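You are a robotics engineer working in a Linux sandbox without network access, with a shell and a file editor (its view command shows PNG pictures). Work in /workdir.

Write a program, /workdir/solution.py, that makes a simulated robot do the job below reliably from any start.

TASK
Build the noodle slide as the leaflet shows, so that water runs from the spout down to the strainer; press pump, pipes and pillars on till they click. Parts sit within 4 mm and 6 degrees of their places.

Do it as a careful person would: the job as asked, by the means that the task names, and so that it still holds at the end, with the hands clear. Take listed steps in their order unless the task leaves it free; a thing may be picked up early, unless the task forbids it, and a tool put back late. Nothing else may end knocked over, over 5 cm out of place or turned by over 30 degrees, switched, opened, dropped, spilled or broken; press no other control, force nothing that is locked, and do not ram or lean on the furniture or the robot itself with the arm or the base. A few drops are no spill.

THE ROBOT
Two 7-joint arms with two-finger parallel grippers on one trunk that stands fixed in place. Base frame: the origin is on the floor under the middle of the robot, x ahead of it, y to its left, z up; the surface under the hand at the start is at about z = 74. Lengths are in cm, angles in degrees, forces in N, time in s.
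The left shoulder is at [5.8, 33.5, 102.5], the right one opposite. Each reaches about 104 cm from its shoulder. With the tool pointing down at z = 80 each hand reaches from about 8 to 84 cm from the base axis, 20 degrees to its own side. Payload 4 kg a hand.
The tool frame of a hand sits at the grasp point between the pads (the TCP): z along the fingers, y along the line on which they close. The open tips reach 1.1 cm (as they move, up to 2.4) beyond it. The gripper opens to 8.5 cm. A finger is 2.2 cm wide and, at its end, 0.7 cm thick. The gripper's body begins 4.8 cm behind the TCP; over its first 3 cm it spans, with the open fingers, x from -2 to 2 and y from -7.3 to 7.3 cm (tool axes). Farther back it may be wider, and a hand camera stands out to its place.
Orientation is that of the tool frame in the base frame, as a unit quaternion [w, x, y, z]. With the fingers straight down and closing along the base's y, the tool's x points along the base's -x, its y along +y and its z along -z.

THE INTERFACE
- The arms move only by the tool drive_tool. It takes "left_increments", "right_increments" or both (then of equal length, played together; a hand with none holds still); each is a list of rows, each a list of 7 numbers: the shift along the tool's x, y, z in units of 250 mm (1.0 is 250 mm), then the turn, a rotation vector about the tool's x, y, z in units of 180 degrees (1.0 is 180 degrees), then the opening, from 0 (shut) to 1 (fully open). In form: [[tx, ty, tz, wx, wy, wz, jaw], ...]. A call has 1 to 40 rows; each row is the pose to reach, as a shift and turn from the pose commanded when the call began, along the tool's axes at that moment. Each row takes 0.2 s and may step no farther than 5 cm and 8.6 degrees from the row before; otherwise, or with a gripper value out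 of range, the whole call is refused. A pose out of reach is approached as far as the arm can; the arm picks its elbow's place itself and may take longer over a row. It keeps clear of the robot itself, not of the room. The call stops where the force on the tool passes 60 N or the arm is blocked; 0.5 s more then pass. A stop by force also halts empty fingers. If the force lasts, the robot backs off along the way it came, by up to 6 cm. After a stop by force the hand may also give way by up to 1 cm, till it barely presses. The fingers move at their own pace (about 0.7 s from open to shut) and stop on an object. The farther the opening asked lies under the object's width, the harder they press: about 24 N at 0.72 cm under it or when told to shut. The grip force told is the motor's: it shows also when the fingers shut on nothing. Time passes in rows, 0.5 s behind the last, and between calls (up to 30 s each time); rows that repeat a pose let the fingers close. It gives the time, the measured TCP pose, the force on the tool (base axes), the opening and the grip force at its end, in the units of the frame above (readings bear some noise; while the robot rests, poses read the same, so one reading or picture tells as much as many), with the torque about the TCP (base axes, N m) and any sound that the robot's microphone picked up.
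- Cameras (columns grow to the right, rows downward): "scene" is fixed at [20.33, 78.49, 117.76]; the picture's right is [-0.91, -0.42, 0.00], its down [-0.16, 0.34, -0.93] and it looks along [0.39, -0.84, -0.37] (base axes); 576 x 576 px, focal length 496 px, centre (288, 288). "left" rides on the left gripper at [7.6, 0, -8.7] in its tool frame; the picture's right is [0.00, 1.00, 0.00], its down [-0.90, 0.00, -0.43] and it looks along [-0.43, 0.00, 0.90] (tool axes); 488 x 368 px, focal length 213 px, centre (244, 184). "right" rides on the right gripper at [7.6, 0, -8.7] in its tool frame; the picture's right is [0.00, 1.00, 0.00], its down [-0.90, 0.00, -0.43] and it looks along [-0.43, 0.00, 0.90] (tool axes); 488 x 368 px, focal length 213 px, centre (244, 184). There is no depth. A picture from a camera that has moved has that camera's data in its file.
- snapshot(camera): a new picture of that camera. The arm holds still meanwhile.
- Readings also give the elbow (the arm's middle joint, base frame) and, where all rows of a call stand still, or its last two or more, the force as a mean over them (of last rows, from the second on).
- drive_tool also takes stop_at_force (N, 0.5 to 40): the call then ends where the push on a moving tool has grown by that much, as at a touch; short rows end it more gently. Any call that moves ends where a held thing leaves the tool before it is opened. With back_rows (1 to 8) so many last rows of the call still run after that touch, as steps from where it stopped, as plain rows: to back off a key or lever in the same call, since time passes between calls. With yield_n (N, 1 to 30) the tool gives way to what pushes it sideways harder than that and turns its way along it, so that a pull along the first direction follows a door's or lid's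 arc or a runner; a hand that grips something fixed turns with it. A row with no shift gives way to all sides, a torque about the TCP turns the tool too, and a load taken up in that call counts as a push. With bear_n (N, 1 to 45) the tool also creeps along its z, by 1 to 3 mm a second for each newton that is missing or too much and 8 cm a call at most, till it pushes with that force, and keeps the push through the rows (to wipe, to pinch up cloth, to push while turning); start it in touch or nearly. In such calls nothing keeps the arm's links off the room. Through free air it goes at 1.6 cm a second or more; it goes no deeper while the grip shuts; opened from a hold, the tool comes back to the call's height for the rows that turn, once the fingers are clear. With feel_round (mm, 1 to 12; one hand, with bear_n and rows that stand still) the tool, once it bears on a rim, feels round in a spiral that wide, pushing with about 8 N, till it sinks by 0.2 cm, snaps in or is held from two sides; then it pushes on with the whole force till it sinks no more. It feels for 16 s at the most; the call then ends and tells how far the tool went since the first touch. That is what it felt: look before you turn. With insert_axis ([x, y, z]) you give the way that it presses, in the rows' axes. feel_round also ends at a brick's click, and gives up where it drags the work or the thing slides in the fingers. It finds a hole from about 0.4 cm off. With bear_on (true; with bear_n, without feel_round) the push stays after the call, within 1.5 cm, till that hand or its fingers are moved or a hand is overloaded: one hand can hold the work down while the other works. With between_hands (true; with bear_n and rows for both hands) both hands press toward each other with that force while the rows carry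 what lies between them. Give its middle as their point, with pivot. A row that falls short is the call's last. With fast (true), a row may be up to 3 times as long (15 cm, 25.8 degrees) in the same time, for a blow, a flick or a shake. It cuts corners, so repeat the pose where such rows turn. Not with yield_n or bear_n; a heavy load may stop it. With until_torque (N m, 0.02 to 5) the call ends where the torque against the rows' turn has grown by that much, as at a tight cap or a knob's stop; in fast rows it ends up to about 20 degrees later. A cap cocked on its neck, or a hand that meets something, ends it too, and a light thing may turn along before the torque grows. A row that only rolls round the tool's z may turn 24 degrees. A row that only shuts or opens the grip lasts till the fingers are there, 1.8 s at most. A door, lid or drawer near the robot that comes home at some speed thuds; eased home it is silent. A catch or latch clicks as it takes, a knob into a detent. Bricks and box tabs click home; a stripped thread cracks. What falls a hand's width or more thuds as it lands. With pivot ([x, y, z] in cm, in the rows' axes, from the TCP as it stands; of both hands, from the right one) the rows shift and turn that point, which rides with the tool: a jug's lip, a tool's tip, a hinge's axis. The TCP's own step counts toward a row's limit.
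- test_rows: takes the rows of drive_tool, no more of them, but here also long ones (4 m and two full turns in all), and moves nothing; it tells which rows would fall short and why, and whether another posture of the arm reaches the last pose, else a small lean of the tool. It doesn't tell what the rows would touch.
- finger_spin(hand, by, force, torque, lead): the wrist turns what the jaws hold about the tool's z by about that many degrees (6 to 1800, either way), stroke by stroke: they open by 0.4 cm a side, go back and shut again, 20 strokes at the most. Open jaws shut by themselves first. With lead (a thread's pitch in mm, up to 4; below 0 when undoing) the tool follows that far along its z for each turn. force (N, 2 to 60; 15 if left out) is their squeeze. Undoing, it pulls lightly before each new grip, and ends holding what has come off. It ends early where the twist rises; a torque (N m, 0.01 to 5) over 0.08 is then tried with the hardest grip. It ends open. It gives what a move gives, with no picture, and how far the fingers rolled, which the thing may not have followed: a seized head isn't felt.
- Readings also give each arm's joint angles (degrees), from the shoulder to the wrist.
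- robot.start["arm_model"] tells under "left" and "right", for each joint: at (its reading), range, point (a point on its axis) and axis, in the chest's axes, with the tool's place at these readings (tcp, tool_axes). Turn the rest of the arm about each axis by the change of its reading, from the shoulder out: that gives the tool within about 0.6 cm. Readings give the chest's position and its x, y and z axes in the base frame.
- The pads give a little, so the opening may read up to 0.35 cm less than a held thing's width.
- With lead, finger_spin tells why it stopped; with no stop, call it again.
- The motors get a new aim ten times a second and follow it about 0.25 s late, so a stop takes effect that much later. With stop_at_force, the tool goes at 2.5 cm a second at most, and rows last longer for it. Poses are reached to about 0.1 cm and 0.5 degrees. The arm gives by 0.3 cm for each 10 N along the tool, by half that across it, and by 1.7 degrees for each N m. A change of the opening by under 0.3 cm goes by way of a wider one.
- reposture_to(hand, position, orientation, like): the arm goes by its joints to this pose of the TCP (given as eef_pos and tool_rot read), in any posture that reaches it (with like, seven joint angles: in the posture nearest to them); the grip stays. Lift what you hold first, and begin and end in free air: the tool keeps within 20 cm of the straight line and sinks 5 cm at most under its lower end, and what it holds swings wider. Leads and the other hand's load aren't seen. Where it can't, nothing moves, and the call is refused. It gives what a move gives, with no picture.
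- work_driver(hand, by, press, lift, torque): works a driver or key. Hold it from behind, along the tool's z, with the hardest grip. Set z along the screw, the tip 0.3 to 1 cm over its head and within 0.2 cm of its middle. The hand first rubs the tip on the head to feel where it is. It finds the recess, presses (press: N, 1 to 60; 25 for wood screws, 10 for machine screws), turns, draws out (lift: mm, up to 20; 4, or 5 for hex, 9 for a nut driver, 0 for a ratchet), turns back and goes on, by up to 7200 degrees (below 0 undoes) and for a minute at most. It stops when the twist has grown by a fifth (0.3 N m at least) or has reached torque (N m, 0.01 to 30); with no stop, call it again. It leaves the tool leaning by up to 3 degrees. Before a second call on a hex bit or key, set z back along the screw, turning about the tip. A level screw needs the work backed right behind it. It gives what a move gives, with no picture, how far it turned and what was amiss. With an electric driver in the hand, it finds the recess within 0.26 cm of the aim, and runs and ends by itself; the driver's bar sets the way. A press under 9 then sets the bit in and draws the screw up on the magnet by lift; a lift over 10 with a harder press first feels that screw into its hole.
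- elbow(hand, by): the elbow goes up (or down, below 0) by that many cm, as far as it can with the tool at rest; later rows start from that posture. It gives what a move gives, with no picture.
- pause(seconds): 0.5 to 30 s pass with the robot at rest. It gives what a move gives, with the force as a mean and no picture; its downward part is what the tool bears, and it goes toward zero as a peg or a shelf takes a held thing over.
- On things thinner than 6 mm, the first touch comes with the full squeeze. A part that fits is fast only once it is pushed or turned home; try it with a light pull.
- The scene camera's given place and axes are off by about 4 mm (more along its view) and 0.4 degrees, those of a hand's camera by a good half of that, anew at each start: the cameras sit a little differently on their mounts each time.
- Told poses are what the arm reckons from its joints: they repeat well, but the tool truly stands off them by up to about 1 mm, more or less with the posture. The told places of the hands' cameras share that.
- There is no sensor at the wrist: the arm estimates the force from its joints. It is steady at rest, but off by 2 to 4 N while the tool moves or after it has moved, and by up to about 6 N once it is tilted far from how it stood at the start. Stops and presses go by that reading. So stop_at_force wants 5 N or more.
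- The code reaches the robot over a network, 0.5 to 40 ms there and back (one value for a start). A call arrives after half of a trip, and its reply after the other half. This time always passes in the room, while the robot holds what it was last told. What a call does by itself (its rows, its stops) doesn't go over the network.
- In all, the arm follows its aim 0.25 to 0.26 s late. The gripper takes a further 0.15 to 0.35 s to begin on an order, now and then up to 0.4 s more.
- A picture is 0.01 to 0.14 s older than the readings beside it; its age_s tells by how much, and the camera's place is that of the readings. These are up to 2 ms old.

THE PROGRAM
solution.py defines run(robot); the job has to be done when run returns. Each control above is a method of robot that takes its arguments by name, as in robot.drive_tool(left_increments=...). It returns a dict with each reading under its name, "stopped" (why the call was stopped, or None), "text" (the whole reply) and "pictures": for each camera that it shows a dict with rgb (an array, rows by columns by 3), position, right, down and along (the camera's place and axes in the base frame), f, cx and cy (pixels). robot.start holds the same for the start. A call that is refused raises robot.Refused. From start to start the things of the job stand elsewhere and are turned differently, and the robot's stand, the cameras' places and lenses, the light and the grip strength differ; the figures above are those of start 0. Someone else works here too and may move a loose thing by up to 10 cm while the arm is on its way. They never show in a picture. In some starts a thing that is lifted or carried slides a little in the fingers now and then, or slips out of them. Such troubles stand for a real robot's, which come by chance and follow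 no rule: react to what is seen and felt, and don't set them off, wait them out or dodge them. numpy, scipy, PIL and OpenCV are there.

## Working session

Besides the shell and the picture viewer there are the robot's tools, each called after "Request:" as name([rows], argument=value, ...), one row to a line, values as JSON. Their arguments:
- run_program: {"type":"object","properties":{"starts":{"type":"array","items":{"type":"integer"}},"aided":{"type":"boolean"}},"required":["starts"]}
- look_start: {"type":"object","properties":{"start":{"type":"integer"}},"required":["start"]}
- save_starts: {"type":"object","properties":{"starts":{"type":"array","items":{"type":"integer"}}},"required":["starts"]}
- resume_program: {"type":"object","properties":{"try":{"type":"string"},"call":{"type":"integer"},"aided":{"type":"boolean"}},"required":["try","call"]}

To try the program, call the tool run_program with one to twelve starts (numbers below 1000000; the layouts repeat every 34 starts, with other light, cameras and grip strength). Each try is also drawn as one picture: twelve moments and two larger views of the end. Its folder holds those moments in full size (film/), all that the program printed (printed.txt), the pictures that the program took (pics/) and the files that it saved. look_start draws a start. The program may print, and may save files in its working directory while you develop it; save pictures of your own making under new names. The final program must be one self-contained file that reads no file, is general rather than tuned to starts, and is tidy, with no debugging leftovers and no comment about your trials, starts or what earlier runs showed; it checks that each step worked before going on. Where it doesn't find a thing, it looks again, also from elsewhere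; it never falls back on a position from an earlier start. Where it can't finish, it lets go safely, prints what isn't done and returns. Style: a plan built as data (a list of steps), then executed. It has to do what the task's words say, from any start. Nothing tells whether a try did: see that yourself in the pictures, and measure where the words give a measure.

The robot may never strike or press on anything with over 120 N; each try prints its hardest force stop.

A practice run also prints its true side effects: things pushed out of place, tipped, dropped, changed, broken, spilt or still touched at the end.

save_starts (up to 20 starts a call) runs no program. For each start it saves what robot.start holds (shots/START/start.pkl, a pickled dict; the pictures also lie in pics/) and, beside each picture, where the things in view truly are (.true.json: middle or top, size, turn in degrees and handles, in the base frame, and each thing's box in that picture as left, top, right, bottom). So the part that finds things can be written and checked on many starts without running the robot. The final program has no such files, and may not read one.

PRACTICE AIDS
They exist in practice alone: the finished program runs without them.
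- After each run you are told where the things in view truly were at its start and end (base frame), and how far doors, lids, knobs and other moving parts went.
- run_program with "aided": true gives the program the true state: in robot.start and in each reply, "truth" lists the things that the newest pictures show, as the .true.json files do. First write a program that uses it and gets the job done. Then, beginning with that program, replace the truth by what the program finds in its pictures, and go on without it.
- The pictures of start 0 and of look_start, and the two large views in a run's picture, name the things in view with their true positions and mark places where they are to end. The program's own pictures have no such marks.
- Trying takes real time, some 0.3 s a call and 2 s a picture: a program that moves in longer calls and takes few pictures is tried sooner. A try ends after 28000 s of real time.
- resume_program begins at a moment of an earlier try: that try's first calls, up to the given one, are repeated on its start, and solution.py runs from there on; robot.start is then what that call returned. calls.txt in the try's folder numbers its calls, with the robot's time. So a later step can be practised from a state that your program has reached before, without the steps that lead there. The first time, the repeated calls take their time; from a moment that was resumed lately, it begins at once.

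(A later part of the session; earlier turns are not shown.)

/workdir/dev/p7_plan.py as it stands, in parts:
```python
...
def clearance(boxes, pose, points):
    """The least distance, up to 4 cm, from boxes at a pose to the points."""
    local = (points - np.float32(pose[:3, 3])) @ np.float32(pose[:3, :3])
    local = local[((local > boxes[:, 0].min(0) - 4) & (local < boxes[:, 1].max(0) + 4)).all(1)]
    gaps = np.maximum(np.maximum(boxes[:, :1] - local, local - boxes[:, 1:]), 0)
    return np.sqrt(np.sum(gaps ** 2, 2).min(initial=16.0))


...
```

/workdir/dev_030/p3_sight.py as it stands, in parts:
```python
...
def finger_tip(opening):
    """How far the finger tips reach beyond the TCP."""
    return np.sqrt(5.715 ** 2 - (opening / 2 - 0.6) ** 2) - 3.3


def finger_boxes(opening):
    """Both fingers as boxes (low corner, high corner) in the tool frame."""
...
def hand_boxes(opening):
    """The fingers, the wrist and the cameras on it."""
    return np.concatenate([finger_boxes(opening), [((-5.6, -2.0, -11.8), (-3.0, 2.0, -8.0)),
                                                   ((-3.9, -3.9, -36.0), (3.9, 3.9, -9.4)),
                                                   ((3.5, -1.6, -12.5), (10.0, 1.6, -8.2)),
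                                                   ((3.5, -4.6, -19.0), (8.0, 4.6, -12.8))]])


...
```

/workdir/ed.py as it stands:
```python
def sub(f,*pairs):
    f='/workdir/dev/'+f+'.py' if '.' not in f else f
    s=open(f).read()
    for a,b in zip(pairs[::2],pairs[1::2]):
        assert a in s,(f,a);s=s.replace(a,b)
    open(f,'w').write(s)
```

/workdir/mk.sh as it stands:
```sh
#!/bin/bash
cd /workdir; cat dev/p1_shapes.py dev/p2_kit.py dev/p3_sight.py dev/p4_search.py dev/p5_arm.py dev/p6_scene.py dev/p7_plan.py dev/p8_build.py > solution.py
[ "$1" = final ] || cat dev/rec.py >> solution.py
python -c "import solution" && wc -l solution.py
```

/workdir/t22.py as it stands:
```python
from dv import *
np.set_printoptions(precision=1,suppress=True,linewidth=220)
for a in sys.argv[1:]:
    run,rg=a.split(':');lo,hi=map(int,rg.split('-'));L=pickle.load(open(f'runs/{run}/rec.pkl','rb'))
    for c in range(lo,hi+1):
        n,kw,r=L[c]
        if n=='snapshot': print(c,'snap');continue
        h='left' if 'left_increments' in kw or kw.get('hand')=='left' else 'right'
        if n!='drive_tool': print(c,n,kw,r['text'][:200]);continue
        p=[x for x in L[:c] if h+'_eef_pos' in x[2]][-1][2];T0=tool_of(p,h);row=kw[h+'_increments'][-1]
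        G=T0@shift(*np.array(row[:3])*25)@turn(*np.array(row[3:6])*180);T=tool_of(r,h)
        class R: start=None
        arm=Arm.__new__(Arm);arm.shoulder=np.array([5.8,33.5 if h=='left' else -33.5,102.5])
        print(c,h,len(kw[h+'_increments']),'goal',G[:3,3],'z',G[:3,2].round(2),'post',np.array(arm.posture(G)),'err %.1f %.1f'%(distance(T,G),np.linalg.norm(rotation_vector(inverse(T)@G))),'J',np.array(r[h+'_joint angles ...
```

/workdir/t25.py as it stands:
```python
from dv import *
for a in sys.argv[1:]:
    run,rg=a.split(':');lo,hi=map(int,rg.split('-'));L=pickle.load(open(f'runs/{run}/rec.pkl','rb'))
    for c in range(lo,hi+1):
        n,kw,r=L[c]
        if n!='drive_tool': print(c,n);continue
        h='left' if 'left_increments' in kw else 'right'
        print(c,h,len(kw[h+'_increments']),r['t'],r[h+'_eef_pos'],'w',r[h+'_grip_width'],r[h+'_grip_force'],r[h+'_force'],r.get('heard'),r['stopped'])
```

```bash
cd /workdir && awk '/attempt  press the brown pipe/{f=1} f' runs/032_start76/trace.txt | grep -v -E "misfit|unwind" | cut -c1-230 | head -42
```

```text
[523] attempt  press the brown pipe onto the green pipe 0
[523] rearrange  (brown pipe) 0
[523]     plan_detour ->   
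[523]     plan_drag -> (right <[ 60.17 -24.94  77.23] yaw90.0 lean168.0> [-6.5  0.   0. ])  16s
[527]       {'stop_at_force': 6.0} -> [60.22, -24.91, 77.19] F[-0.1, -0.5, -0.4] w0.0  
[528]       {'stop_at_force': 6.0} -> [53.67, -24.9, 77.25] F[0.9, -0.3, 0.2] w0.0  
[529]     drag ->   21s
[529]    !! rearrange no grip on the brown pipe was within reach
[529]    !! attempt no grip on the brown pipe was within reach
[531] look_again 
[550]     track_basin -> True <[56.53 -8.04 74.  ] yaw-0.0 lean0.0> 
[550]     find_parts ->  brown pipe:[ 52.4 -24.2] spout:[39.8 27.1] 
[550]     find_toppled ->  brown pipe:[ 48.1 -24.2  75.1]94 8s
[550] attempt  press the brown pipe onto the green pipe 0
[550] rearrange  (brown pipe) 0
[550]     plan_detour -> (T(11.1 left brown pipe <[ 52.4  -24.15  75.47] yaw-179.8 lean94.5> tilt42 o4.2 [-1.58  0.    2.66] 0 15) <[63.39 20.03 74.  ] yaw0.0 lean0.0>)  4s
[550] pick  T(11.1 left brown pipe <[ 52.4  -24.15  75.47] yaw-179.8 lean94.5> tilt42 o4.2 [-1.58  0.    2.66] 0 15)
[554]     relocate ->  brown pipe<[ 52.3  -24.15  75.47] yaw179.8 lean94.5> 
[556]       {'stop_at_force': 9.0} -> [49.54, -24.13, 76.82] F[-2.6, 0.8, -0.2] w4.24  
[560]     pick ->  w2.96 hold <[0.13 0.23 0.06] yaw0.1 lean0.3> 28s
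[564]       {} -> [62.09, 18.57, 79.84] F[-2.1, 1.7, 0.3] w0.0  thud
[564]    !! set_down the brown pipe slipped out of the fingers
[564]    !! rearrange the brown pipe slipped out of the fingers
[564]    !! attempt the brown pipe slipped out of the fingers
[566] look_again 
[584]     track_basin -> False <[56.53 -8.04 74.  ] yaw-0.0 lean0.0> 
[584]    !! look_again the basin isn't to be seen
[584] look_again 
[602]     track_basin -> False <[56.53 -8.04 74.  ] yaw-0.0 lean0.0> 
[602]    !! look_again the basin isn't to be seen
[602] look_again 
[621]     track_basin -> False <[56.53 -8.04 74.  ] yaw-0.0 lean0.0> 
[621]    !! look_again the basin isn't to be seen
[621] look_again 
[639]     track_basin -> False <[56.53 -8.04 74.  ] yaw-0.0 lean0.0> 5s
[639]    !! look_again the basin isn't to be seen
[639] look_again 
[657]     track_basin -> False <[56.53 -8.04 74.  ] yaw-0.0 lean0.0> 
[657]    !! look_again the basin isn't to be seen
[657] look_again 
[676]     track_basin -> False <[56.53 -8.04 74.  ] yaw-0.0 lean0.0> 4s
[676]    !! look_again the basin isn't to be seen
```

```bash
cd /workdir && python t25.py 032_start76:556-565 | cut -c1-170; python t22.py 032_start76:560-564 | cut -c1-200; cat t18.py | head -8; python t18.py 032_start76:557,560
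```

```text
556 left 7 915.7 [49.54, -24.13, 76.82] w 4.24 0.1 [-2.6, 0.8, -0.2] None None
557 left 1 916.5 [49.58, -24.13, 76.84] w 4.24 0.2 [-3.0, 0.5, -1.6] None None
558 snapshot
559 left 3 922.5 [49.59, -23.91, 76.92] w 2.96 37.8 [-5.1, 3.5, 0.6] None None
560 snapshot
561 left 8 925.0 [49.67, -24.14, 98.59] w 4.24 37.8 [-2.1, 1.3, -12.5] None None
562 left 25 930.6 [61.24, 17.68, 100.79] w 3.04 37.8 [-1.6, 1.1, -10.4] None None
563 left 2 931.5 [61.84, 19.3, 98.97] w 3.07 37.6 [-1.8, 1.3, -10.9] None None
564 left 7 934.2 [62.09, 18.57, 79.84] w 0.0 23.6 [-2.1, 1.7, 0.3] thud None
565 left 3 935.9 [62.07, 18.57, 79.82] w 4.16 0.1 [-1.8, 1.2, -0.2] None None
560 snap
561 left 8 goal [ 49.6 -23.9  98.9] z [ 0.8  0.  -0.6] post [ 62.5  62.  -98.6] err 0.4 2.6 J [  64.7   48.3  -13.    66.9   68.    64.6 -104.8] E [ 19.9   4.9 130.6] 
562 left 25 goal [61.3 17.7 99. ] z [ 0.6  0.2 -0.8] post [48.5 41.1 94.3] err 1.8 4.9 J [ -3.3  37.5 -58.9  95.1  76.7  73.2  81.6] E [ 31.1  35.3 136.2] 
563 left 2 goal [61.8 19.4 99. ] z [ 0.7  0.2 -0.7] post [45.2 32.3 90.9] err 0.1 0.3 J [-11.5  35.6 -60.  105.   84.4  60.6  77.2] E [ 29.4  38.6 137. ] 
564 left 7 goal [61.8 19.4 79.6] z [ 0.7  0.2 -0.7] post [40.8 30.  27.5] err 0.9 3.0 J [ -3.9  57.4 -47.7 114.6 117.1  61.6  44.1] E [ 41.1  36.1 125.6] 
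from dv import *
# t18.py run:call,call ... -> montage of program pictures
ims=[];lab=[]
for a in sys.argv[1:]:
    run,cs=a.split(':');L=pickle.load(open(f'runs/{run}/rec.pkl','rb'))
    for c in map(int,cs.split(',')):
        while L[c][0]!='snapshot': c-=1
        ims.append(unpack(L[c][2])['pictures'][L[c][1]['camera']]['rgb']);lab.append(f'{run} {c}')
```

View /workdir/v/a.png

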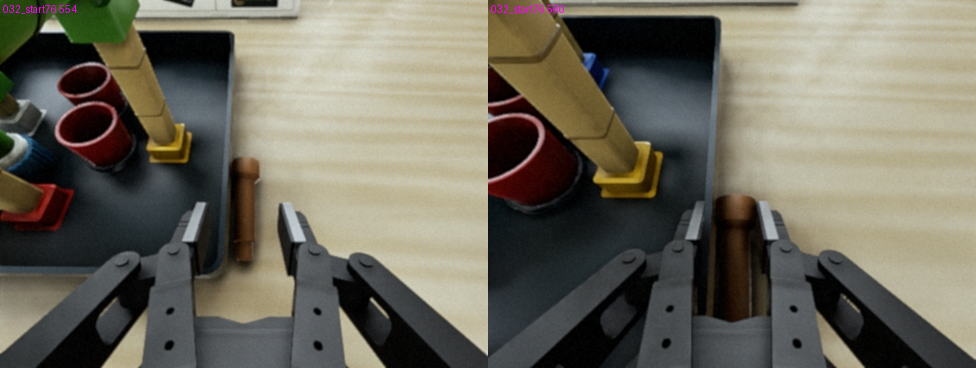

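```bash
cd /workdir && cat > e.py <<'EOF'
from ed import sub
sub('p3_sight','''def hand_boxes(opening):
    """The fingers, the wrist and the cameras on it."""
    return np.concatenate([finger_boxes(opening), [((-5.6, -2.0, -11.8), (-3.0, 2.0, -8.0)),
                                                   ((-3.9, -3.9, -36.0), (3.9, 3.9, -9.4)),
                                                   ((3.5, -1.6, -12.5), (10.0, 1.6, -8.2)),
                                                   ((3.5, -4.6, -19.0), (8.0, 4.6, -12.8))]])
''','''def hand_boxes(opening):
    """The fingers, the wrist and the cameras on it."""
    return np.concatenate([finger_boxes(opening), [((-5.6, -2.0, -11.8), (-3.0, 2.0, -8.0)),
                                                   ((-3.9, -3.9, -36.0), (3.9, 3.9, -9.4)),
                                                   ((3.5, -1.6, -12.5), (10.0, 1.6, -8.2)),
                                                   ((3.5, -4.6, -19.0), (8.0, 4.6, -12.8))]])


def grip_boxes(opening, width):
    """The hand with the room that its pads sweep as they close to the width."""
    tip = finger_tip(opening)
    return np.concatenate([hand_boxes(opening), [((-1.1, y, tip - 3.8), (1.1, y + (opening - width) / 2, tip))
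                                                 for y in (-opening / 2, width / 2)]])
''')
sub('p7_plan','''    boxes = hand_boxes(grip.opening)
''','''    boxes = grip_boxes(grip.opening, grip.width)
''')
sub('p8_build','clearance(hand_boxes(grip.opening), aim,','clearance(grip_boxes(grip.opening, grip.width), aim,')
EOF
python e.py; sed -i 's/RATE, LEFT, SCATTER, BROWN_IN = .*/RATE, LEFT, SCATTER, BROWN_IN = 0.0, [2], [], []/' dev/rec.py; ./mk.sh; sed -n 1,40p t11.py
```

```text
1790 solution.py
from dv import *
BAS={0:(56.5,-3),1:(56.5,-8),2:(51.5,2),3:(51.5,2),4:(61.5,-3),5:(56.5,-3),6:(51.5,-8),7:(61.5,-8),8:(56.5,-8),9:(56.5,7),10:(51.5,-3),11:(51.5,7),12:(51.5,-8),13:(51.5,7),14:(56.5,-8),15:(66.5,2),16:(61.5,-3),17:(56.5,7),18:(61.5,-13),19:(51.5,-3)}
def true_scene(i):
    s=pickle.load(open(f'shots/{i}/start.pkl','rb'))
    class R: start=s
    arms=[Arm(R,'left'),Arm(R,'right')];sc=Scene();sc.set_basin(shift(*BAS[i],74))
    sc.find_leaflet([Picture(s['pictures'][h],8.5,np.zeros(6)) for h in('left','right')])
    for k,T in start_truth(i):
        [p for p in sc.parts if p.kind is KIND[k] and p.pose is None][0].pose=T
    return sc,arms
if __name__=='__main__':
  for i in map(int,sys.argv[1:]):
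    sc,arms=true_scene(i);t=time.time();out=[]
    for st in PLAN:
        ps=[p for p in sc.loose(st.kind) if p.pose is not None]
        if not ps: out.append('?');continue
        tr=plan_transfer(sc,arms,ps,sc.basin@st.place);d=''
        for _ in range(3):
            if tr: break
            tr,stn=plan_detour(sc,arms,ps,sc.basin@st.place,0);d+=f'[{tr.part.kind.name} {tr.part.pose[:2,3].round()}->{stn[:2,3].round()} {tr.cost:.0f}]';tr.part.pose=stn
            tr=plan_transfer(sc,arms,ps,sc.basin@st.place)
        if d: out.append(d)
        p=tr.part if tr else ps[0]
        out.append(f'{tr.arm.name[0]}{lean(tr.grip.pose@DOWN):.0f}'+(f'({tr.cost:.0f})' if tr.cost>3 else '') if tr else 'NONE'+str(p.pose[:2,3].round()))
        p.step=st;sc.set_basin(sc.basin)
    print(i,(sc.leaflet-sc.basin)[:2,3].round(),' '.join(out),round(time.time()-t))
```

Request:
run_program(starts=[102,103,104,105,106,107,108,109,110,111,112,113], aided=true)

```text
start 102: the program ran to its end; ended at 565 s after 363 calls; force stops 0; side effects: none; picture: runs/033_start102/film.png
truly, at the start (base frame, cm): green chute middle [43.9, 25.0, 76.4], turned -95.0 degrees; green chute middle [51.9, 25.4, 76.4], turned 83.0 degrees; green chute middle [64.8, 28.3, 76.4], turned -90.0 degrees; green chute middle [77.9, 29.8, 76.4], turned 175.0 degrees; blue filter sleeve middle [45.6, -48.0, 75.4], turned 57.0 degrees; water spout middle [32.8, 11.6, 75.6], turned 100.0 degrees; noodle strainer middle [47.4, -27.0, 76.0], turned 156.0 degrees; red relish pot middle [76.4, -41.1, 76.0], turned 156.0 degrees; red relish pot middle [41.2, -40.0, 76.0], turned -26.0 degrees; red pillar middle [71.2, 16.9, 82.4], turned -177.0 degrees; yellow pillar middle [66.8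, -32.4, 80.4], turned 148.0 degrees; blue pillar middle [74.8, -19.2, 78.4], turned 27.0 degrees; white pillar middle [73.0, -29.0, 76.4], turned 11.0 degrees; little white pump middle [37.9, -16.7, 76.4], turned 70.0 degrees; long green pipe middle [51.9, -35.3, 79.9], turned -97.0 degrees; short brown pipe middle [76.2, -6.8, 78.3], turned -81.0 degrees
truly, at the end (base frame, cm): green chute middle [58.1, 5.4, 80.4], turned 180.0 degrees; green chute middle [47.9, -1.3, 92.4], turned -90.0 degrees; green chute middle [54.7, -11.5, 88.4], turned 0.0 degrees; green chute middle [64.9, -4.8, 84.4], turned 90.0 degrees; blue filter sleeve middle [52.0, 1.4, 76.0], turned 107.0 degrees; water spout middle [50.3, 3.1, 97.2], turned 135.0 degrees; noodle strainer middle [47.3, 6.4, 76.6], turned 114.0 degrees; red relish pot middle [54.3, -5.6, 76.6], turned -136.0 degrees; red relish pot middle [59.9, -3.5, 76.6], turned 7.0 degrees; red pillar middle [47.9, -1.5, 83.0], turned -179.0 degrees; yellow pillar middle [54.8, -11.6, 81.0], turned 180.0 degrees; blue pillar middle [64.9, -4.7, 79.0], turned -1.0 degrees; white pillar middle [58.1, 5.4, 77.0], turned -1.0 degrees; little white pump middle [51.9, 1.4, 77.0], turned 76.0 degrees; long green pipe middle [51.9, 1.4, 83.9], turned -72.0 degrees; short brown pipe middle [51.9, 1.4, 92.7], turned 78.0 degrees

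start 103: the program ran to its end; ended at 637 s after 396 calls; force stops 0; side effects: none; picture: runs/033_start103/film.png
truly, at the start (base frame, cm): green chute middle [45.4, 21.8, 76.4], turned -93.0 degrees; green chute middle [54.5, 23.7, 76.4], turned 91.0 degrees; green chute middle [62.3, 19.3, 76.4], turned -96.0 degrees; green chute middle [75.7, 27.9, 76.4], turned -70.0 degrees; blue filter sleeve middle [36.9, -9.0, 75.4], turned 127.0 degrees; water spout middle [38.3, 16.4, 75.6], turned 89.0 degrees; noodle strainer middle [47.9, -30.8, 76.0], turned 113.0 degrees; red relish pot middle [39.6, -42.8, 76.0], turned 46.0 degrees; red relish pot middle [51.0, -57.3, 76.0], turned 80.0 degrees; red pillar middle [65.2, -28.1, 82.4], turned 50.0 degrees; yellow pillar middle [68.3, -47.4, 80.4], turned -90.0 degrees; blue pillar middle [47.3, -44.7, 78.4], turned -12.0 degrees; white pillar middle [72.5, -41.8, 76.4], turned -108.0 degrees; little white pump middle [36.2, -34.6, 76.4], turned 134.0 degrees; long green pipe middle [57.5, -42.9, 79.9], turned -58.0 degrees; short brown pipe middle [64.5, -53.5, 78.3], turned 122.0 degrees
truly, at the end (base frame, cm): green chute middle [58.2, 0.5, 80.4], turned 180.0 degrees; green chute middle [64.9, -9.8, 84.4], turned 90.0 degrees; green chute middle [48.0, -6.4, 92.4], turned -90.0 degrees; green chute middle [54.7, -16.6, 88.4], turned 0.0 degrees; blue filter sleeve middle [51.9, -3.6, 76.0], turned 131.0 degrees; water spout middle [50.3, -1.9, 97.2], turned 135.0 degrees; noodle strainer middle [47.3, 1.4, 76.6], turned 58.0 degrees; red relish pot middle [59.9, -8.5, 76.6], turned 27.0 degrees; red relish pot middle [54.3, -10.7, 76.6], turned 171.0 degrees; red pillar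 middle [47.9, -6.4, 83.0], turned 0.0 degrees; yellow pillar middle [54.8, -16.6, 81.0], turned -90.0 degrees; blue pillar middle [64.9, -9.7, 79.0], turned -1.0 degrees; white pillar middle [58.0, 0.4, 77.0], turned -180.0 degrees; little white pump middle [51.9, -3.6, 77.0], turned -44.0 degrees; long green pipe middle [51.9, -3.5, 83.9], turned -17.0 degrees; short brown pipe middle [51.9, -3.5, 92.7], turned 147.0 degrees
set a red pot into the far ring: the red pot slipped out of the fingers

start 104: the program ran to its end; ended at 1232 s after 642 calls; force stops 0; side effects: none; picture: runs/033_start104/film.png
truly, at the start (base frame, cm): green chute middle [37.2, 39.9, 76.4], turned 118.0 degrees; green chute middle [48.6, 30.4, 76.4], turned 90.0 degrees; green chute middle [55.7, 40.8, 76.4], turned 87.0 degrees; green chute middle [64.0, 28.6, 76.4], turned 91.0 degrees; blue filter sleeve middle [38.3, -46.6, 75.4], turned -27.0 degrees; water spout middle [30.0, 13.8, 75.6], turned -137.0 degrees; noodle strainer middle [56.3, -40.3, 76.0], turned -175.0 degrees; red relish pot middle [40.4, -25.5, 76.0], turned 28.0 degrees; red relish pot middle [37.4, -35.0, 76.0], turned -84.0 degrees; red pillar middle [73.3, -17.9, 82.4], turned -4.0 degrees; yellow pillar middle [54.5, -24.1, 80.4], turned -17.0 degrees; blue pillar middle [67.2, -33.7, 78.4], turned -129.0 degrees; white pillar middle [81.1, -24.0, 76.4], turned -61.0 degrees; little white pump middle [33.1, -21.7, 76.4], turned -26.0 degrees; long green pipe middle [50.4, -30.1, 79.9], turned -101.0 degrees; short brown pipe middle [62.7, -19.3, 78.3], turned 86.0 degrees
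truly, at the end (base frame, cm): green chute middle [53.1, 10.5, 80.4], turned 179.0 degrees; green chute middle [59.9, 0.3, 84.4], turned 90.0 degrees; green chute middle [49.7, -6.5, 88.4], turned 0.0 degrees; green chute middle [66.1, 30.4, 75.9], turned 52.0 degrees; blue filter sleeve middle [47.0, 6.5, 76.0], turned 45.0 degrees; water spout middle [30.0, 13.8, 75.6], turned -137.0 degrees; noodle strainer middle [42.3, 11.6, 76.6], turned 151.0 degrees; red relish pot middle [49.3, -0.6, 76.6], turned 47.0 degrees; red relish pot middle [54.9, 1.6, 76.6], turned -53.0 degrees; red pillar middle [42.9, 3.6, 83.0], turned 0.0 degrees; yellow pillar middle [49.8, -6.5, 81.0], turned 0.0 degrees; blue pillar middle [59.9, 0.4, 79.0], turned -90.0 degrees; white pillar middle [53.0, 10.5, 77.0], turned -180.0 degrees; little white pump middle [46.9, 6.5, 77.0], turned 20.0 degrees; long green pipe middle [46.9, 6.5, 83.9], turned -55.0 degrees; short brown pipe middle [62.7, -19.3, 78.3], turned 86.0 degrees
set a chute on the white pillar: the chute slipped out of the fingers
set a chute on the red pillar: the chute isn't to be seen
set a chute on the red pillar: the chute isn't to be seen
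set a chute on the red pillar: the chute isn't where it was
set a chute on the red pillar: the chute isn't to be seen
set a chute on the red pillar: the chute isn't to be seen
set a chute on the red pillar: the chute isn't where it was
set a chute on the red pillar: the chute isn't to be seen
set a chute on the red pillar: the chute isn't where it was
set a chute on the red pillar: the chute isn't where it was
set a chute on the red pillar: the chute isn't where it was
set a chute on the red pillar: the chute isn't to be seen
set a chute on the red pillar: the chute isn't where it was
set a chute on the red pillar: the chute isn't to be seen
set a chute on the red pillar: the chute isn't to be seen
set a chute on the red pillar: the chute isn't to be seen
set a chute on the red pillar: the chute isn't where it was
not done: set a chute on the red pillar
not done: press the brown pipe onto the green pipe
not done: set the spout on the brown pipe, over the top chute

start 105: the program ran to its end; ended at 648 s after 414 calls; force stops 0; side effects: none; picture: runs/033_start105/film.png
truly, at the start (base frame, cm): green chute middle [40.5, 28.6, 76.4], turned -86.0 degrees; green chute middle [47.7, 41.3, 76.4], turned -93.0 degrees; green chute middle [54.6, 29.0, 76.4], turned -92.0 degrees; green chute middle [73.6, 33.3, 76.4], turned 18.0 degrees; blue filter sleeve middle [33.2, -15.5, 75.4], turned -73.0 degrees; water spout middle [34.1, 20.6, 75.6], turned 88.0 degrees; noodle strainer middle [48.5, -20.4, 76.0], turned -77.0 degrees; red relish pot middle [41.3, -30.7, 76.0], turned -98.0 degrees; red relish pot middle [39.7, -39.8, 76.0], turned -133.0 degrees; red pillar middle [68.1, -24.4, 82.4], turned -140.0 degrees; yellow pillar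 middle [61.2, -33.1, 80.4], turned -55.0 degrees; blue pillar middle [69.5, -12.9, 78.4], turned 23.0 degrees; white pillar middle [68.4, -30.2, 76.4], turned 86.0 degrees; little white pump middle [49.8, -32.7, 76.4], turned -174.0 degrees; long green pipe middle [54.9, -35.6, 79.9], turned -90.0 degrees; short brown pipe middle [59.9, -26.1, 78.3], turned 60.0 degrees
truly, at the end (base frame, cm): green chute middle [43.0, 3.7, 92.4], turned -90.0 degrees; green chute middle [53.2, 10.5, 80.4], turned 180.0 degrees; green chute middle [60.0, 0.3, 84.4], turned 90.0 degrees; green chute middle [49.8, -6.5, 88.4], turned 0.0 degrees; blue filter sleeve middle [47.1, 6.5, 76.0], turned -8.0 degrees; water spout middle [45.5, 8.2, 97.2], turned 133.0 degrees; noodle strainer middle [42.4, 11.5, 76.6], turned -72.0 degrees; red relish pot middle [49.4, -0.6, 76.6], turned -48.0 degrees; red relish pot middle [55.0, 1.6, 76.6], turned -93.0 degrees; red pillar middle [43.0, 3.6, 83.0], turned 180.0 degrees; yellow pillar middle [49.9, -6.5, 81.0], turned -91.0 degrees; blue pillar middle [60.0, 0.4, 79.0], turned 0.0 degrees; white pillar middle [53.1, 10.5, 77.0], turned 180.0 degrees; little white pump middle [47.0, 6.5, 77.0], turned 64.0 degrees; long green pipe middle [47.0, 6.5, 83.9], turned -41.0 degrees; short brown pipe middle [47.0, 6.5, 92.7], turned 46.0 degrees
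set a chute on the white pillar: the chute isn't where it was

start 106: the program ran to its end; ended at 646 s after 401 calls; force stops 0; side effects: none; picture: runs/033_start106/film.png
truly, at the start (base frame, cm): green chute middle [51.7, 22.8, 76.4], turned -85.0 degrees; green chute middle [58.6, 25.4, 76.4], turned 90.0 degrees; green chute middle [65.9, 28.0, 76.4], turned 89.0 degrees; green chute middle [81.6, 20.9, 76.4], turned -10.0 degrees; blue filter sleeve middle [43.1, -40.7, 75.4], turned -161.0 degrees; water spout middle [44.6, 18.1, 75.6], turned 103.0 degrees; noodle strainer middle [50.9, -25.3, 76.0], turned -67.0 degrees; red relish pot middle [83.3, -37.5, 76.0], turned 7.0 degrees; red relish pot middle [52.1, -51.5, 76.0], turned 138.0 degrees; red pillar middle [65.6, -31.0, 82.4], turned -70.0 degrees; yellow pillar middle [66.8, -24.3, 80.4], turned -160.0 degrees; blue pillar middle [67.6, -47.7, 78.4], turned -33.0 degrees; white pillar middle [53.1, -38.2, 76.4], turned 162.0 degrees; little white pump middle [73.1, -31.4, 76.4], turned -160.0 degrees; long green pipe middle [69.0, -39.8, 79.9], turned -85.0 degrees; short brown pipe middle [63.6, -39.5, 78.3], turned 118.0 degrees
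truly, at the end (base frame, cm): green chute middle [59.8, -11.5, 88.4], turned 0.0 degrees; green chute middle [70.0, -4.7, 84.4], turned 90.0 degrees; green chute middle [63.2, 5.5, 80.4], turned 180.0 degrees; green chute middle [53.0, -1.3, 92.4], turned -89.0 degrees; blue filter sleeve middle [57.1, 1.5, 76.0], turned -117.0 degrees; water spout middle [55.3, 3.1, 97.2], turned 135.0 degrees; noodle strainer middle [52.4, 6.5, 76.6], turned -119.0 degrees; red relish pot middle [64.9, -3.3, 76.6], turned 6.0 degrees; red relish pot middle [59.2, -5.5, 76.6], turned -136.0 degrees; red pillar middle [53.0, -1.4, 83.0], turned -90.0 degrees; yellow pillar middle [59.9, -11.5, 81.0], turned -90.0 degrees; blue pillar middle [70.0, -4.6, 79.0], turned 0.0 degrees; white pillar middle [63.1, 5.5, 77.0], turned 180.0 degrees; little white pump middle [57.0, 1.5, 77.0], turned -114.0 degrees; long green pipe middle [57.0, 1.5, 83.9], turned -51.0 degrees; short brown pipe middle [57.0, 1.5, 92.7], turned 119.0 degrees
set the spout on the brown pipe, over the top chute: the spout doesn't sit right

start 107: the program ran to its end; ended at 574 s after 365 calls; force stops 0; side effects: none; picture: runs/033_start107/film.png
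truly, at the start (base frame, cm): green chute middle [36.3, 18.6, 76.4], turned -96.0 degrees; green chute middle [50.4, 27.2, 76.4], turned 70.0 degrees; green chute middle [60.8, 24.8, 76.4], turned -91.0 degrees; green chute middle [73.5, 33.0, 76.4], turned 46.0 degrees; blue filter sleeve middle [43.2, -35.7, 75.4], turned 43.0 degrees; water spout middle [39.2, 33.3, 75.6], turned 25.0 degrees; noodle strainer middle [48.0, -23.8, 76.0], turned -86.0 degrees; red relish pot middle [70.7, -43.2, 76.0], turned 160.0 degrees; red relish pot middle [45.1, -44.4, 76.0], turned -8.0 degrees; red pillar middle [75.0, -3.4, 82.4], turned -52.0 degrees; yellow pillar middle [66.0, -22.7, 80.4], turned 129.0 degrees; blue pillar middle [50.8, -37.0, 78.4], turned -161.0 degrees; white pillar middle [38.0, -46.6, 76.4], turned 112.0 degrees; little white pump middle [60.7, -33.1, 76.4], turned 9.0 degrees; long green pipe middle [58.1, -26.7, 79.9], turned -72.0 degrees; short brown pipe middle [68.8, -35.2, 78.3], turned 41.0 degrees
truly, at the end (base frame, cm): green chute middle [58.1, 5.5, 80.4], turned 180.0 degrees; green chute middle [48.0, -1.3, 92.4], turned -90.0 degrees; green chute middle [65.0, -4.7, 84.4], turned 90.0 degrees; green chute middle [54.7, -11.5, 88.4], turned 0.0 degrees; blue filter sleeve middle [51.9, 1.5, 76.0], turned 94.0 degrees; water spout middle [50.3, 3.1, 97.2], turned 136.0 degrees; noodle strainer middle [47.3, 6.5, 76.6], turned 169.0 degrees; red relish pot middle [59.9, -3.4, 76.6], turned -154.0 degrees; red relish pot middle [54.3, -5.6, 76.6], turned 70.0 degrees; red pillar middle [48.0, -1.4, 83.0], turned -90.0 degrees; yellow pillar middle [54.8, -11.5, 81.0], turned 90.0 degrees; blue pillar middle [64.9, -4.7, 79.0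], turned -90.0 degrees; white pillar middle [58.1, 5.5, 77.0], turned 180.0 degrees; little white pump middle [52.0, 1.5, 77.0], turned 15.0 degrees; long green pipe middle [52.0, 1.5, 83.9], turned -44.0 degrees; short brown pipe middle [52.0, 1.5, 92.7], turned 38.0 degrees

start 108: the program ran to its end; ended at 736 s after 430 calls; force stops 0; side effects: none; picture: runs/033_start108/film.png
truly, at the start (base frame, cm): green chute middle [40.7, 21.4, 76.4], turned -81.0 degrees; green chute middle [49.6, 19.8, 76.4], turned 90.0 degrees; green chute middle [56.5, 17.9, 76.4], turned -94.0 degrees; green chute middle [70.0, 30.2, 76.4], turned -91.0 degrees; blue filter sleeve middle [36.4, -39.2, 75.4], turned -21.0 degrees; water spout middle [32.8, 20.3, 75.6], turned 82.0 degrees; noodle strainer middle [63.4, -33.7, 76.0], turned -8.0 degrees; red relish pot middle [60.0, -50.8, 76.0], turned -174.0 degrees; red relish pot middle [33.4, -52.0, 76.0], turned -99.0 degrees; red pillar middle [51.1, -59.3, 82.4], turned 88.0 degrees; yellow pillar middle [43.6, -38.3, 80.4], turned -43.0 degrees; blue pillar middle [39.8, -54.0, 78.4], turned -99.0 degrees; white pillar middle [41.8, -26.8, 76.4], turned -137.0 degrees; little white pump middle [32.9, -6.4, 76.4], turned 127.0 degrees; long green pipe middle [57.6, -44.0, 79.9], turned -56.0 degrees; short brown pipe middle [71.3, -11.6, 78.3], turned -114.0 degrees
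truly, at the end (base frame, cm): green chute middle [53.2, 0.5, 80.4], turned 180.0 degrees; green chute middle [49.8, -16.5, 88.4], turned 0.0 degrees; green chute middle [43.0, -6.3, 92.4], turned -90.0 degrees; green chute middle [60.0, -9.7, 84.4], turned 90.0 degrees; blue filter sleeve middle [47.1, -3.5, 76.0], turned 60.0 degrees; water spout middle [45.4, -1.8, 97.2], turned 136.0 degrees; noodle strainer middle [42.4, 1.5, 76.6], turned -54.0 degrees; red relish pot middle [49.4, -10.6, 76.6], turned -93.0 degrees; red relish pot middle [55.0, -8.4, 76.6], turned -43.0 degrees; red pillar middle [43.0, -6.4, 83.0], turned 89.0 degrees; yellow pillar middle [49.9, -16.5, 81.0], turned 0.0 degrees; blue pillar middle [60.0, -9.6, 79.0], turned 0.0 degrees; white pillar middle [53.1, 0.5, 77.0], turned -1.0 degrees; little white pump middle [47.0, -3.5, 77.0], turned 132.0 degrees; long green pipe middle [47.0, -3.5, 83.9], turned -20.0 degrees; short brown pipe middle [47.0, -3.5, 92.7], turned -144.0 degrees
set a chute on the yellow pillar: the chute doesn't go on

start 109: the program ran to its end; ended at 581 s after 366 calls; force stops 0; side effects: none; picture: runs/033_start109/film.png
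truly, at the start (base frame, cm): green chute middle [41.9, 1.0, 76.4], turned -99.0 degrees; green chute middle [53.5, 18.9, 76.4], turned 83.0 degrees; green chute middle [62.1, 20.1, 76.4], turned -93.0 degrees; green chute middle [70.9, 20.1, 76.4], turned 77.0 degrees; blue filter sleeve middle [69.1, -38.6, 75.4], turned -51.0 degrees; water spout middle [45.0, 28.4, 75.6], turned 68.0 degrees; noodle strainer middle [48.3, -54.6, 76.0], turned 11.0 degrees; red relish pot middle [76.5, -40.1, 76.0], turned -5.0 degrees; red relish pot middle [44.3, -27.4, 76.0], turned 169.0 degrees; red pillar middle [86.3, -42.6, 82.4], turned -33.0 degrees; yellow pillar middle [46.1, -34.6, 80.4], turned 99.0 degrees; blue pillar middle [80.9, -23.4, 78.4], turned -72.0 degrees; white pillar middle [58.1, -33.1, 76.4], turned 117.0 degrees; little white pump middle [41.5, -41.8, 76.4], turned -97.0 degrees; long green pipe middle [60.9, -47.0, 79.9], turned -93.0 degrees; short brown pipe middle [74.1, -52.4, 78.3], turned 153.0 degrees
truly, at the end (base frame, cm): green chute middle [70.0, -9.7, 84.4], turned 90.0 degrees; green chute middle [63.2, 0.5, 80.4], turned 180.0 degrees; green chute middle [59.8, -16.6, 88.4], turned 0.0 degrees; green chute middle [52.9, -6.4, 92.4], turned -90.0 degrees; blue filter sleeve middle [57.0, -3.6, 76.0], turned -13.0 degrees; water spout middle [55.3, -1.8, 97.2], turned 135.0 degrees; noodle strainer middle [52.3, 1.5, 76.6], turned -3.0 degrees; red relish pot middle [59.3, -10.6, 76.6], turned 20.0 degrees; red relish pot middle [64.9, -8.4, 76.6], turned -142.0 degrees; red pillar middle [52.9, -6.4, 83.0], turned 0.0 degrees; yellow pillar middle [59.8, -16.5, 81.0], turned 90.0 degrees; blue pillar middle [69.9, -9.7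, 79.0], turned -90.0 degrees; white pillar middle [63.1, 0.4, 77.0], turned 90.0 degrees; little white pump middle [57.0, -3.5, 77.0], turned -110.0 degrees; long green pipe middle [57.0, -3.5, 83.9], turned -48.0 degrees; short brown pipe middle [57.0, -3.5, 92.7], turned 164.0 degrees

start 110: the program ran to its end; ended at 578 s after 367 calls; force stops 0; side effects: none; picture: runs/033_start110/film.png
truly, at the start (base frame, cm): green chute middle [46.8, 23.6, 76.4], turned -94.0 degrees; green chute middle [54.2, 19.8, 76.4], turned 94.0 degrees; green chute middle [61.1, 21.8, 76.4], turned -93.0 degrees; green chute middle [79.5, 27.6, 76.4], turned 65.0 degrees; blue filter sleeve middle [67.0, -51.7, 75.4], turned -42.0 degrees; water spout middle [38.5, 28.9, 75.6], turned 124.0 degrees; noodle strainer middle [47.0, -32.9, 76.0], turned 31.0 degrees; red relish pot middle [52.6, -45.8, 76.0], turned -128.0 degrees; red relish pot middle [44.0, -46.4, 76.0], turned 85.0 degrees; red pillar middle [37.7, -31.0, 82.4], turned 125.0 degrees; yellow pillar middle [78.3, -47.2, 80.4], turned -136.0 degrees; blue pillar middle [75.2, -11.8, 78.4], turned 160.0 degrees; white pillar middle [36.1, -40.4, 76.4], turned -59.0 degrees; little white pump middle [75.3, -32.7, 76.4], turned 123.0 degrees; long green pipe middle [61.9, -41.5, 79.9], turned -97.0 degrees; short brown pipe middle [64.1, -32.9, 78.3], turned 161.0 degrees
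truly, at the end (base frame, cm): green chute middle [65.0, -9.7, 84.4], turned 90.0 degrees; green chute middle [47.9, -6.3, 92.4], turned -90.0 degrees; green chute middle [54.8, -16.5, 88.4], turned 0.0 degrees; green chute middle [58.1, 0.5, 80.4], turned 180.0 degrees; blue filter sleeve middle [52.0, -3.5, 76.0], turned 4.0 degrees; water spout middle [50.3, -1.8, 97.2], turned 135.0 degrees; noodle strainer middle [47.3, 1.5, 76.6], turned -12.0 degrees; red relish pot middle [54.3, -10.6, 76.6], turned -56.0 degrees; red relish pot middle [59.9, -8.4, 76.6], turned 138.0 degrees; red pillar middle [47.9, -6.4, 83.0], turned 90.0 degrees; yellow pillar middle [54.8, -16.5, 81.0], turned -90.0 degrees; blue pillar middle [64.9, -9.6, 79.0], turned -180.0 degrees; white pillar middle [58.0, 0.5, 77.0], turned -90.0 degrees; little white pump middle [51.9, -3.5, 77.0], turned 131.0 degrees; long green pipe middle [51.9, -3.5, 83.9], turned -60.0 degrees; short brown pipe middle [51.9, -3.5, 92.7], turned 167.0 degrees

start 111: the program ran to its end; ended at 676 s after 414 calls; force stops 0; side effects: none; picture: runs/033_start111/film.png
truly, at the start (base frame, cm): green chute middle [43.7, 35.1, 76.4], turned 77.0 degrees; green chute middle [53.0, 35.5, 76.4], turned 93.0 degrees; green chute middle [61.5, 38.0, 76.4], turned -86.0 degrees; green chute middle [81.8, 40.2, 76.4], turned -10.0 degrees; blue filter sleeve middle [41.8, -40.0, 75.4], turned -136.0 degrees; water spout middle [36.8, 10.5, 75.6], turned 98.0 degrees; noodle strainer middle [51.5, -19.1, 76.0], turned -4.0 degrees; red relish pot middle [36.5, -4.7, 76.0], turned -17.0 degrees; red relish pot middle [62.1, -14.0, 76.0], turned -106.0 degrees; red pillar middle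 [75.0, -25.2, 82.4], turned 92.0 degrees; yellow pillar middle [52.0, -27.8, 80.4], turned -26.0 degrees; blue pillar middle [72.2, -15.5, 78.4], turned -26.0 degrees; white pillar middle [79.5, -17.3, 76.4], turned 61.0 degrees; little white pump middle [41.9, -30.8, 76.4], turned -104.0 degrees; long green pipe middle [60.9, -21.5, 79.9], turned -123.0 degrees; short brown pipe middle [62.5, -31.5, 78.3], turned 124.0 degrees
truly, at the end (base frame, cm): green chute middle [54.7, -1.5, 88.4], turned 0.0 degrees; green chute middle [58.2, 15.5, 80.4], turned 180.0 degrees; green chute middle [64.9, 5.3, 84.4], turned 90.0 degrees; green chute middle [47.9, 8.7, 92.4], turned -90.0 degrees; blue filter sleeve middle [51.9, 11.4, 76.0], turned -83.0 degrees; water spout middle [50.3, 13.1, 97.2], turned 135.0 degrees; noodle strainer middle [47.3, 16.5, 76.6], turned -1.0 degrees; red relish pot middle [54.3, 4.4, 76.6], turned 2.0 degrees; red relish pot middle [59.9, 6.5, 76.6], turned -109.0 degrees; red pillar middle [47.9, 8.6, 83.0], turned 90.0 degrees; yellow pillar middle [54.8, -1.5, 81.0], turned 0.0 degrees; blue pillar middle [64.9, 5.3, 79.0], turned 1.0 degrees; white pillar middle [58.0, 15.5, 77.0], turned -90.0 degrees; little white pump middle [51.9, 11.5, 77.0], turned -110.0 degrees; long green pipe middle [51.9, 11.5, 83.9], turned -97.0 degrees; short brown pipe middle [51.9, 11.5, 92.7], turned 117.0 degrees
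press the white pillar onto the white peg: the white pillar isn't where it was

start 112: the program ran to its end; ended at 1182 s after 614 calls; force stops 0; side effects: none; picture: runs/033_start112/film.png
truly, at the start (base frame, cm): green chute middle [39.2, 34.7, 76.4], turned 113.0 degrees; green chute middle [49.8, 26.0, 76.4], turned 90.0 degrees; green chute middle [57.2, 28.2, 76.4], turned -84.0 degrees; green chute middle [71.8, 34.3, 76.4], turned -30.0 degrees; blue filter sleeve middle [37.3, -46.7, 75.4], turned -114.0 degrees; water spout middle [30.9, 1.0, 75.6], turned 157.0 degrees; noodle strainer middle [48.7, -24.2, 76.0], turned 166.0 degrees; red relish pot middle [58.2, -49.9, 76.0], turned -157.0 degrees; red relish pot middle [37.1, -38.4, 76.0], turned -49.0 degrees; red pillar middle [62.4, -30.1, 82.4], turned -60.0 degrees; yellow pillar middle [52.3, -32.6, 80.4], turned 18.0 degrees; blue pillar middle [33.1, -26.9, 78.4], turned -53.0 degrees; white pillar middle [70.7, -34.6, 76.4], turned -7.0 degrees; little white pump middle [31.9, -7.3, 76.4], turned -101.0 degrees; long green pipe middle [63.1, -39.1, 79.9], turned -122.0 degrees; short brown pipe middle [75.9, -39.1, 78.3], turned 15.0 degrees
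truly, at the end (base frame, cm): green chute middle [43.0, -1.3, 92.4], turned -90.0 degrees; green chute middle [53.1, 5.4, 80.4], turned 180.0 degrees; green chute middle [60.0, -4.7, 84.4], turned 90.0 degrees; green chute middle [49.8, -11.5, 88.4], turned -1.0 degrees; blue filter sleeve middle [46.9, 1.4, 76.0], turned -36.0 degrees; water spout middle [45.4, 3.1, 97.2], turned 134.0 degrees; noodle strainer middle [42.3, 6.5, 76.6], turned 72.0 degrees; red relish pot middle [49.3, -5.7, 76.6], turned -86.0 degrees; red relish pot middle [54.9, -3.4, 76.6], turned -4.0 degrees; red pillar middle [43.0, -1.5, 83.0], turned -90.0 degrees; yellow pillar middle [49.9, -11.5, 81.0], turned 90.0 degrees; blue pillar middle [60.0, -4.6, 79.0], turned 0.0 degrees; white pillar middle [53.1, 5.5, 77.0], turned 0.0 degrees; little white pump middle [47.0, 1.5, 77.0], turned -59.0 degrees; long green pipe middle [47.0, 1.5, 83.9], turned -54.0 degrees; short brown pipe middle [47.0, 1.5, 92.7], turned 22.0 degrees
set a chute on the red pillar: the chute isn't to be seen
set a chute on the red pillar: the chute doesn't go on
set a chute on the red pillar: the chute isn't to be seen
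set the spout on the brown pipe, over the top chute: the spout isn't where it was
set the spout on the brown pipe, over the top chute: the hand touched something on its way to the spout
set the spout on the brown pipe, over the top chute: the hand touched something on its way to the spout
set the spout on the brown pipe, over the top chute: the hand touched something on its way to the spout
set the spout on the brown pipe, over the top chute: no grip on the spout was within reach

start 113: the program ran to its end; ended at 1106 s after 457 calls; force stops 0; side effects: none; picture: runs/033_start113/film.png
truly, at the start (base frame, cm): green chute middle [40.4, 33.8, 76.4], turned -83.0 degrees; green chute middle [49.6, 39.0, 76.4], turned 88.0 degrees; green chute middle [56.2, 35.2, 76.4], turned -91.0 degrees; green chute middle [65.7, 35.1, 76.4], turned 103.0 degrees; blue filter sleeve middle [33.1, -24.3, 75.4], turned -17.0 degrees; water spout middle [31.9, 40.4, 75.6], turned 74.0 degrees; noodle strainer middle [65.4, -24.4, 76.0], turned -165.0 degrees; red relish pot middle [38.0, -39.7, 76.0], turned -111.0 degrees; red relish pot middle [62.9, -34.8, 76.0], turned 129.0 degrees; red pillar middle [46.4, -14.5, 82.4], turned 27.0 degrees; yellow pillar middle [70.1, 4.7, 80.4], turned -30.0 degrees; blue pillar middle [54.0, -34.4, 78.4], turned -171.0 degrees; white pillar middle [39.8, -26.8, 76.4], turned -166.0 degrees; little white pump middle [49.9, -22.3, 76.4], turned 99.0 degrees; long green pipe middle [55.7, -20.4, 79.9], turned -102.0 degrees; short brown pipe middle [53.0, -41.2, 78.3], turned -58.0 degrees
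truly, at the end (base frame, cm): green chute middle [40.4, 33.8, 76.4], turned -83.0 degrees; green chute middle [49.6, 39.0, 76.4], turned 88.0 degrees; green chute middle [56.2, 35.2, 76.4], turned -91.0 degrees; green chute middle [65.7, 35.1, 76.4], turned 103.0 degrees; blue filter sleeve middle [47.0, 11.4, 76.0], turned 12.0 degrees; water spout middle [31.9, 40.4, 75.6], turned 74.0 degrees; noodle strainer middle [69.2, -29.8, 77.3], turned -151.0 degrees; red relish pot middle [54.9, 6.6, 76.6], turned -57.0 degrees; red relish pot middle [49.3, 4.4, 76.6], turned -174.0 degrees; red pillar middle [46.4, -14.5, 82.4], turned 27.0 degrees; yellow pillar middle [70.1, 4.7, 80.4], turned -30.0 degrees; blue pillar middle [54.0, -34.4, 78.4], turned -171.0 degrees; white pillar middle [39.8, -26.8, 76.4], turned -166.0 degrees; little white pump middle [47.0, 11.5, 77.0], turned 25.0 degrees; long green pipe middle [55.7, -20.4, 79.9], turned -102.0 degrees; short brown pipe middle [53.0, -41.2, 78.3], turned -58.0 degrees
set the strainer into the large ring: the strainer slipped out of the fingers
set the strainer into the large ring: the fingers missed the strainer
set the strainer into the large ring: the strainer isn't to be seen
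set the strainer into the large ring: the strainer isn't to be seen
set the strainer into the large ring: the strainer isn't to be seen
set the strainer into the large ring: the strainer isn't where it was
set the strainer into the large ring: the fingers missed the strainer
set the strainer into the large ring: the strainer isn't to be seen
set the strainer into the large ring: the strainer isn't to be seen
set the strainer into the large ring: the strainer isn't to be seen
set the strainer into the large ring: the strainer isn't to be seen
set the strainer into the large ring: the strainer isn't to be seen
set the strainer into the large ring: the strainer isn't to be seen
set the strainer into the large ring: the strainer isn't to be seen
set the strainer into the large ring: the fingers missed the strainer
set the strainer into the large ring: the strainer isn't where it was
not done: set the strainer into the large ring
not done: press the green pipe onto the pump
not done: press the white pillar onto the white peg
not done: press the blue pillar onto the blue peg
not done: press the yellow pillar onto the yellow peg
not done: press the red pillar onto the red peg
not done: set a chute on the white pillar
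not done: set a chute on the blue pillar
not done: set a chute on the yellow pillar
not done: set a chute on the red pillar
not done: press the brown pipe onto the green pipe
not done: set the spout on the brown pipe, over the top chute
```

```bash
cd /workdir; python chk.py 033 | grep -v "isn't to be seen" | cut -c1-150 | awk '!/start104|start113/{if(!s)print} /^033/{s=($1~/104|113/); if(s)print $1}' | head -60
```

```text
033_start102 OK worst 0.12cm 1.1deg basin yaw -0.1 feels 0 minq 0.23
033_start103 OK worst 0.15cm 0.9deg basin yaw -0.1 feels 0 minq 0.23
     [115]    !! attempt the red pot slipped out of the fingers
033_start104
     [163]     plan_detour -> (T(0.1 right red pillar <[ 68.04 -24.4   74.  ] yaw35.7 lean0.0> tilt0 o3.5 [ 0.  0. 13.] 180 180) <[ 46.63 -24.11  74. 
     [267]    !! attempt the chute isn't where it was
033_start106 OK worst 0.21cm 1.0deg basin yaw 0.0 feels 0 minq 0.21
     slide 175 [ 0.05  0.    0.33 -0.08 -0.54  0.03] 0.47
     slide 311 [ 0.09 -0.08  0.23 -0.    5.18  0.51] 0.50
     slide 385 [-0.18  0.    0.34 -0.04 -0.46 -0.18] 0.52
     [354]    !! attempt the spout doesn't sit right
033_start107 OK worst 0.12cm 1.4deg basin yaw -0.4 feels 1 minq 0.15
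033_start108 OK worst 0.11cm 1.0deg basin yaw 0.0 feels 3 minq 0.2
     [297]     seat -> False gap 1.45 43s
     [305]     seat -> False gap 1.48 32s
     [313]     seat -> False gap 1.50 37s
     [313]    !! attempt the chute doesn't go on
033_start109 OK worst 0.11cm 0.4deg basin yaw -0.4 feels 0 minq 0.23
033_start110 OK worst 0.11cm 0.0deg basin yaw 0.0 feels 2 minq 0.24
     slide 290 [-0.04 -0.04 -0.27 -0.01  0.4  -0.16] 0.56
     slide 311 [-0.04 -0.   -0.24 -0.01  0.29 -0.14] 0.48
033_start111 OK worst 0.12cm 1.2deg basin yaw -0.2 feels 0 minq 0.17
     slide 203 [ 0.09 -0.01  0.03  0.03 -7.38 -0.27] 0.40
     slide 223 [-0.05 -0.    0.   -0.   -2.18 -0.2 ] 0.47
     [164]     plan_detour -> (T(6.0 right white pillar <[ 79.43 -17.04  74.  ] yaw-25.1 lean0.0> tilt12 o4.7 [0.  0.  2.9] 0 180) <[ 39.66 -19.19  74
     [168]    !! attempt the white pillar isn't where it was
     [190]     plan_detour -> (T(9.6 right white pillar <[ 84.9  -24.86  74.  ] yaw-24.7 lean0.0> tilt42 o4.7 [0.  0.  2.9] 90 180) <[ 39.66 -19.19  7
033_start112 OK worst 0.17cm 1.1deg basin yaw 0.1 feels 5 minq 0.17
     slide 136 [-0.15  0.12 -0.45 -0.27  0.86  0.16] 0.44
     slide 214 [-0.06 -0.01  0.31 -0.07  0.33 -0.09] 0.44
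     slide 314 [ 1.15 -0.04 -0.14  0.01  0.57 -0.16] 0.45
     slide 362 [ 2.00e-02  2.00e-02  2.00e-02  1.00e-02  1.12e+01 -2.20e-01] 0.27
     slide 370 [-0.01 -0.   -0.43  0.01  0.61  0.09] 0.27
     slide 436 [ 0.   -0.01 -0.15 -0.02 -0.6   0.14] 0.26
     [358]     seat -> False gap 1.13 51s
     [366]     seat -> False gap 1.15 32s
     [374]     seat -> False gap 1.59 30s
     [374]    !! attempt the chute doesn't go on
     [466]    !! attempt the spout isn't where it was
     [490]    !! attempt the hand touched something on its way to the spout
     [517]    !! attempt the hand touched something on its way to the spout
     [543]    !! attempt the hand touched something on its way to the spout
     [564]     plan_detour ->   
     [564]    !! attempt no grip on the spout was within reach
033_start113
```

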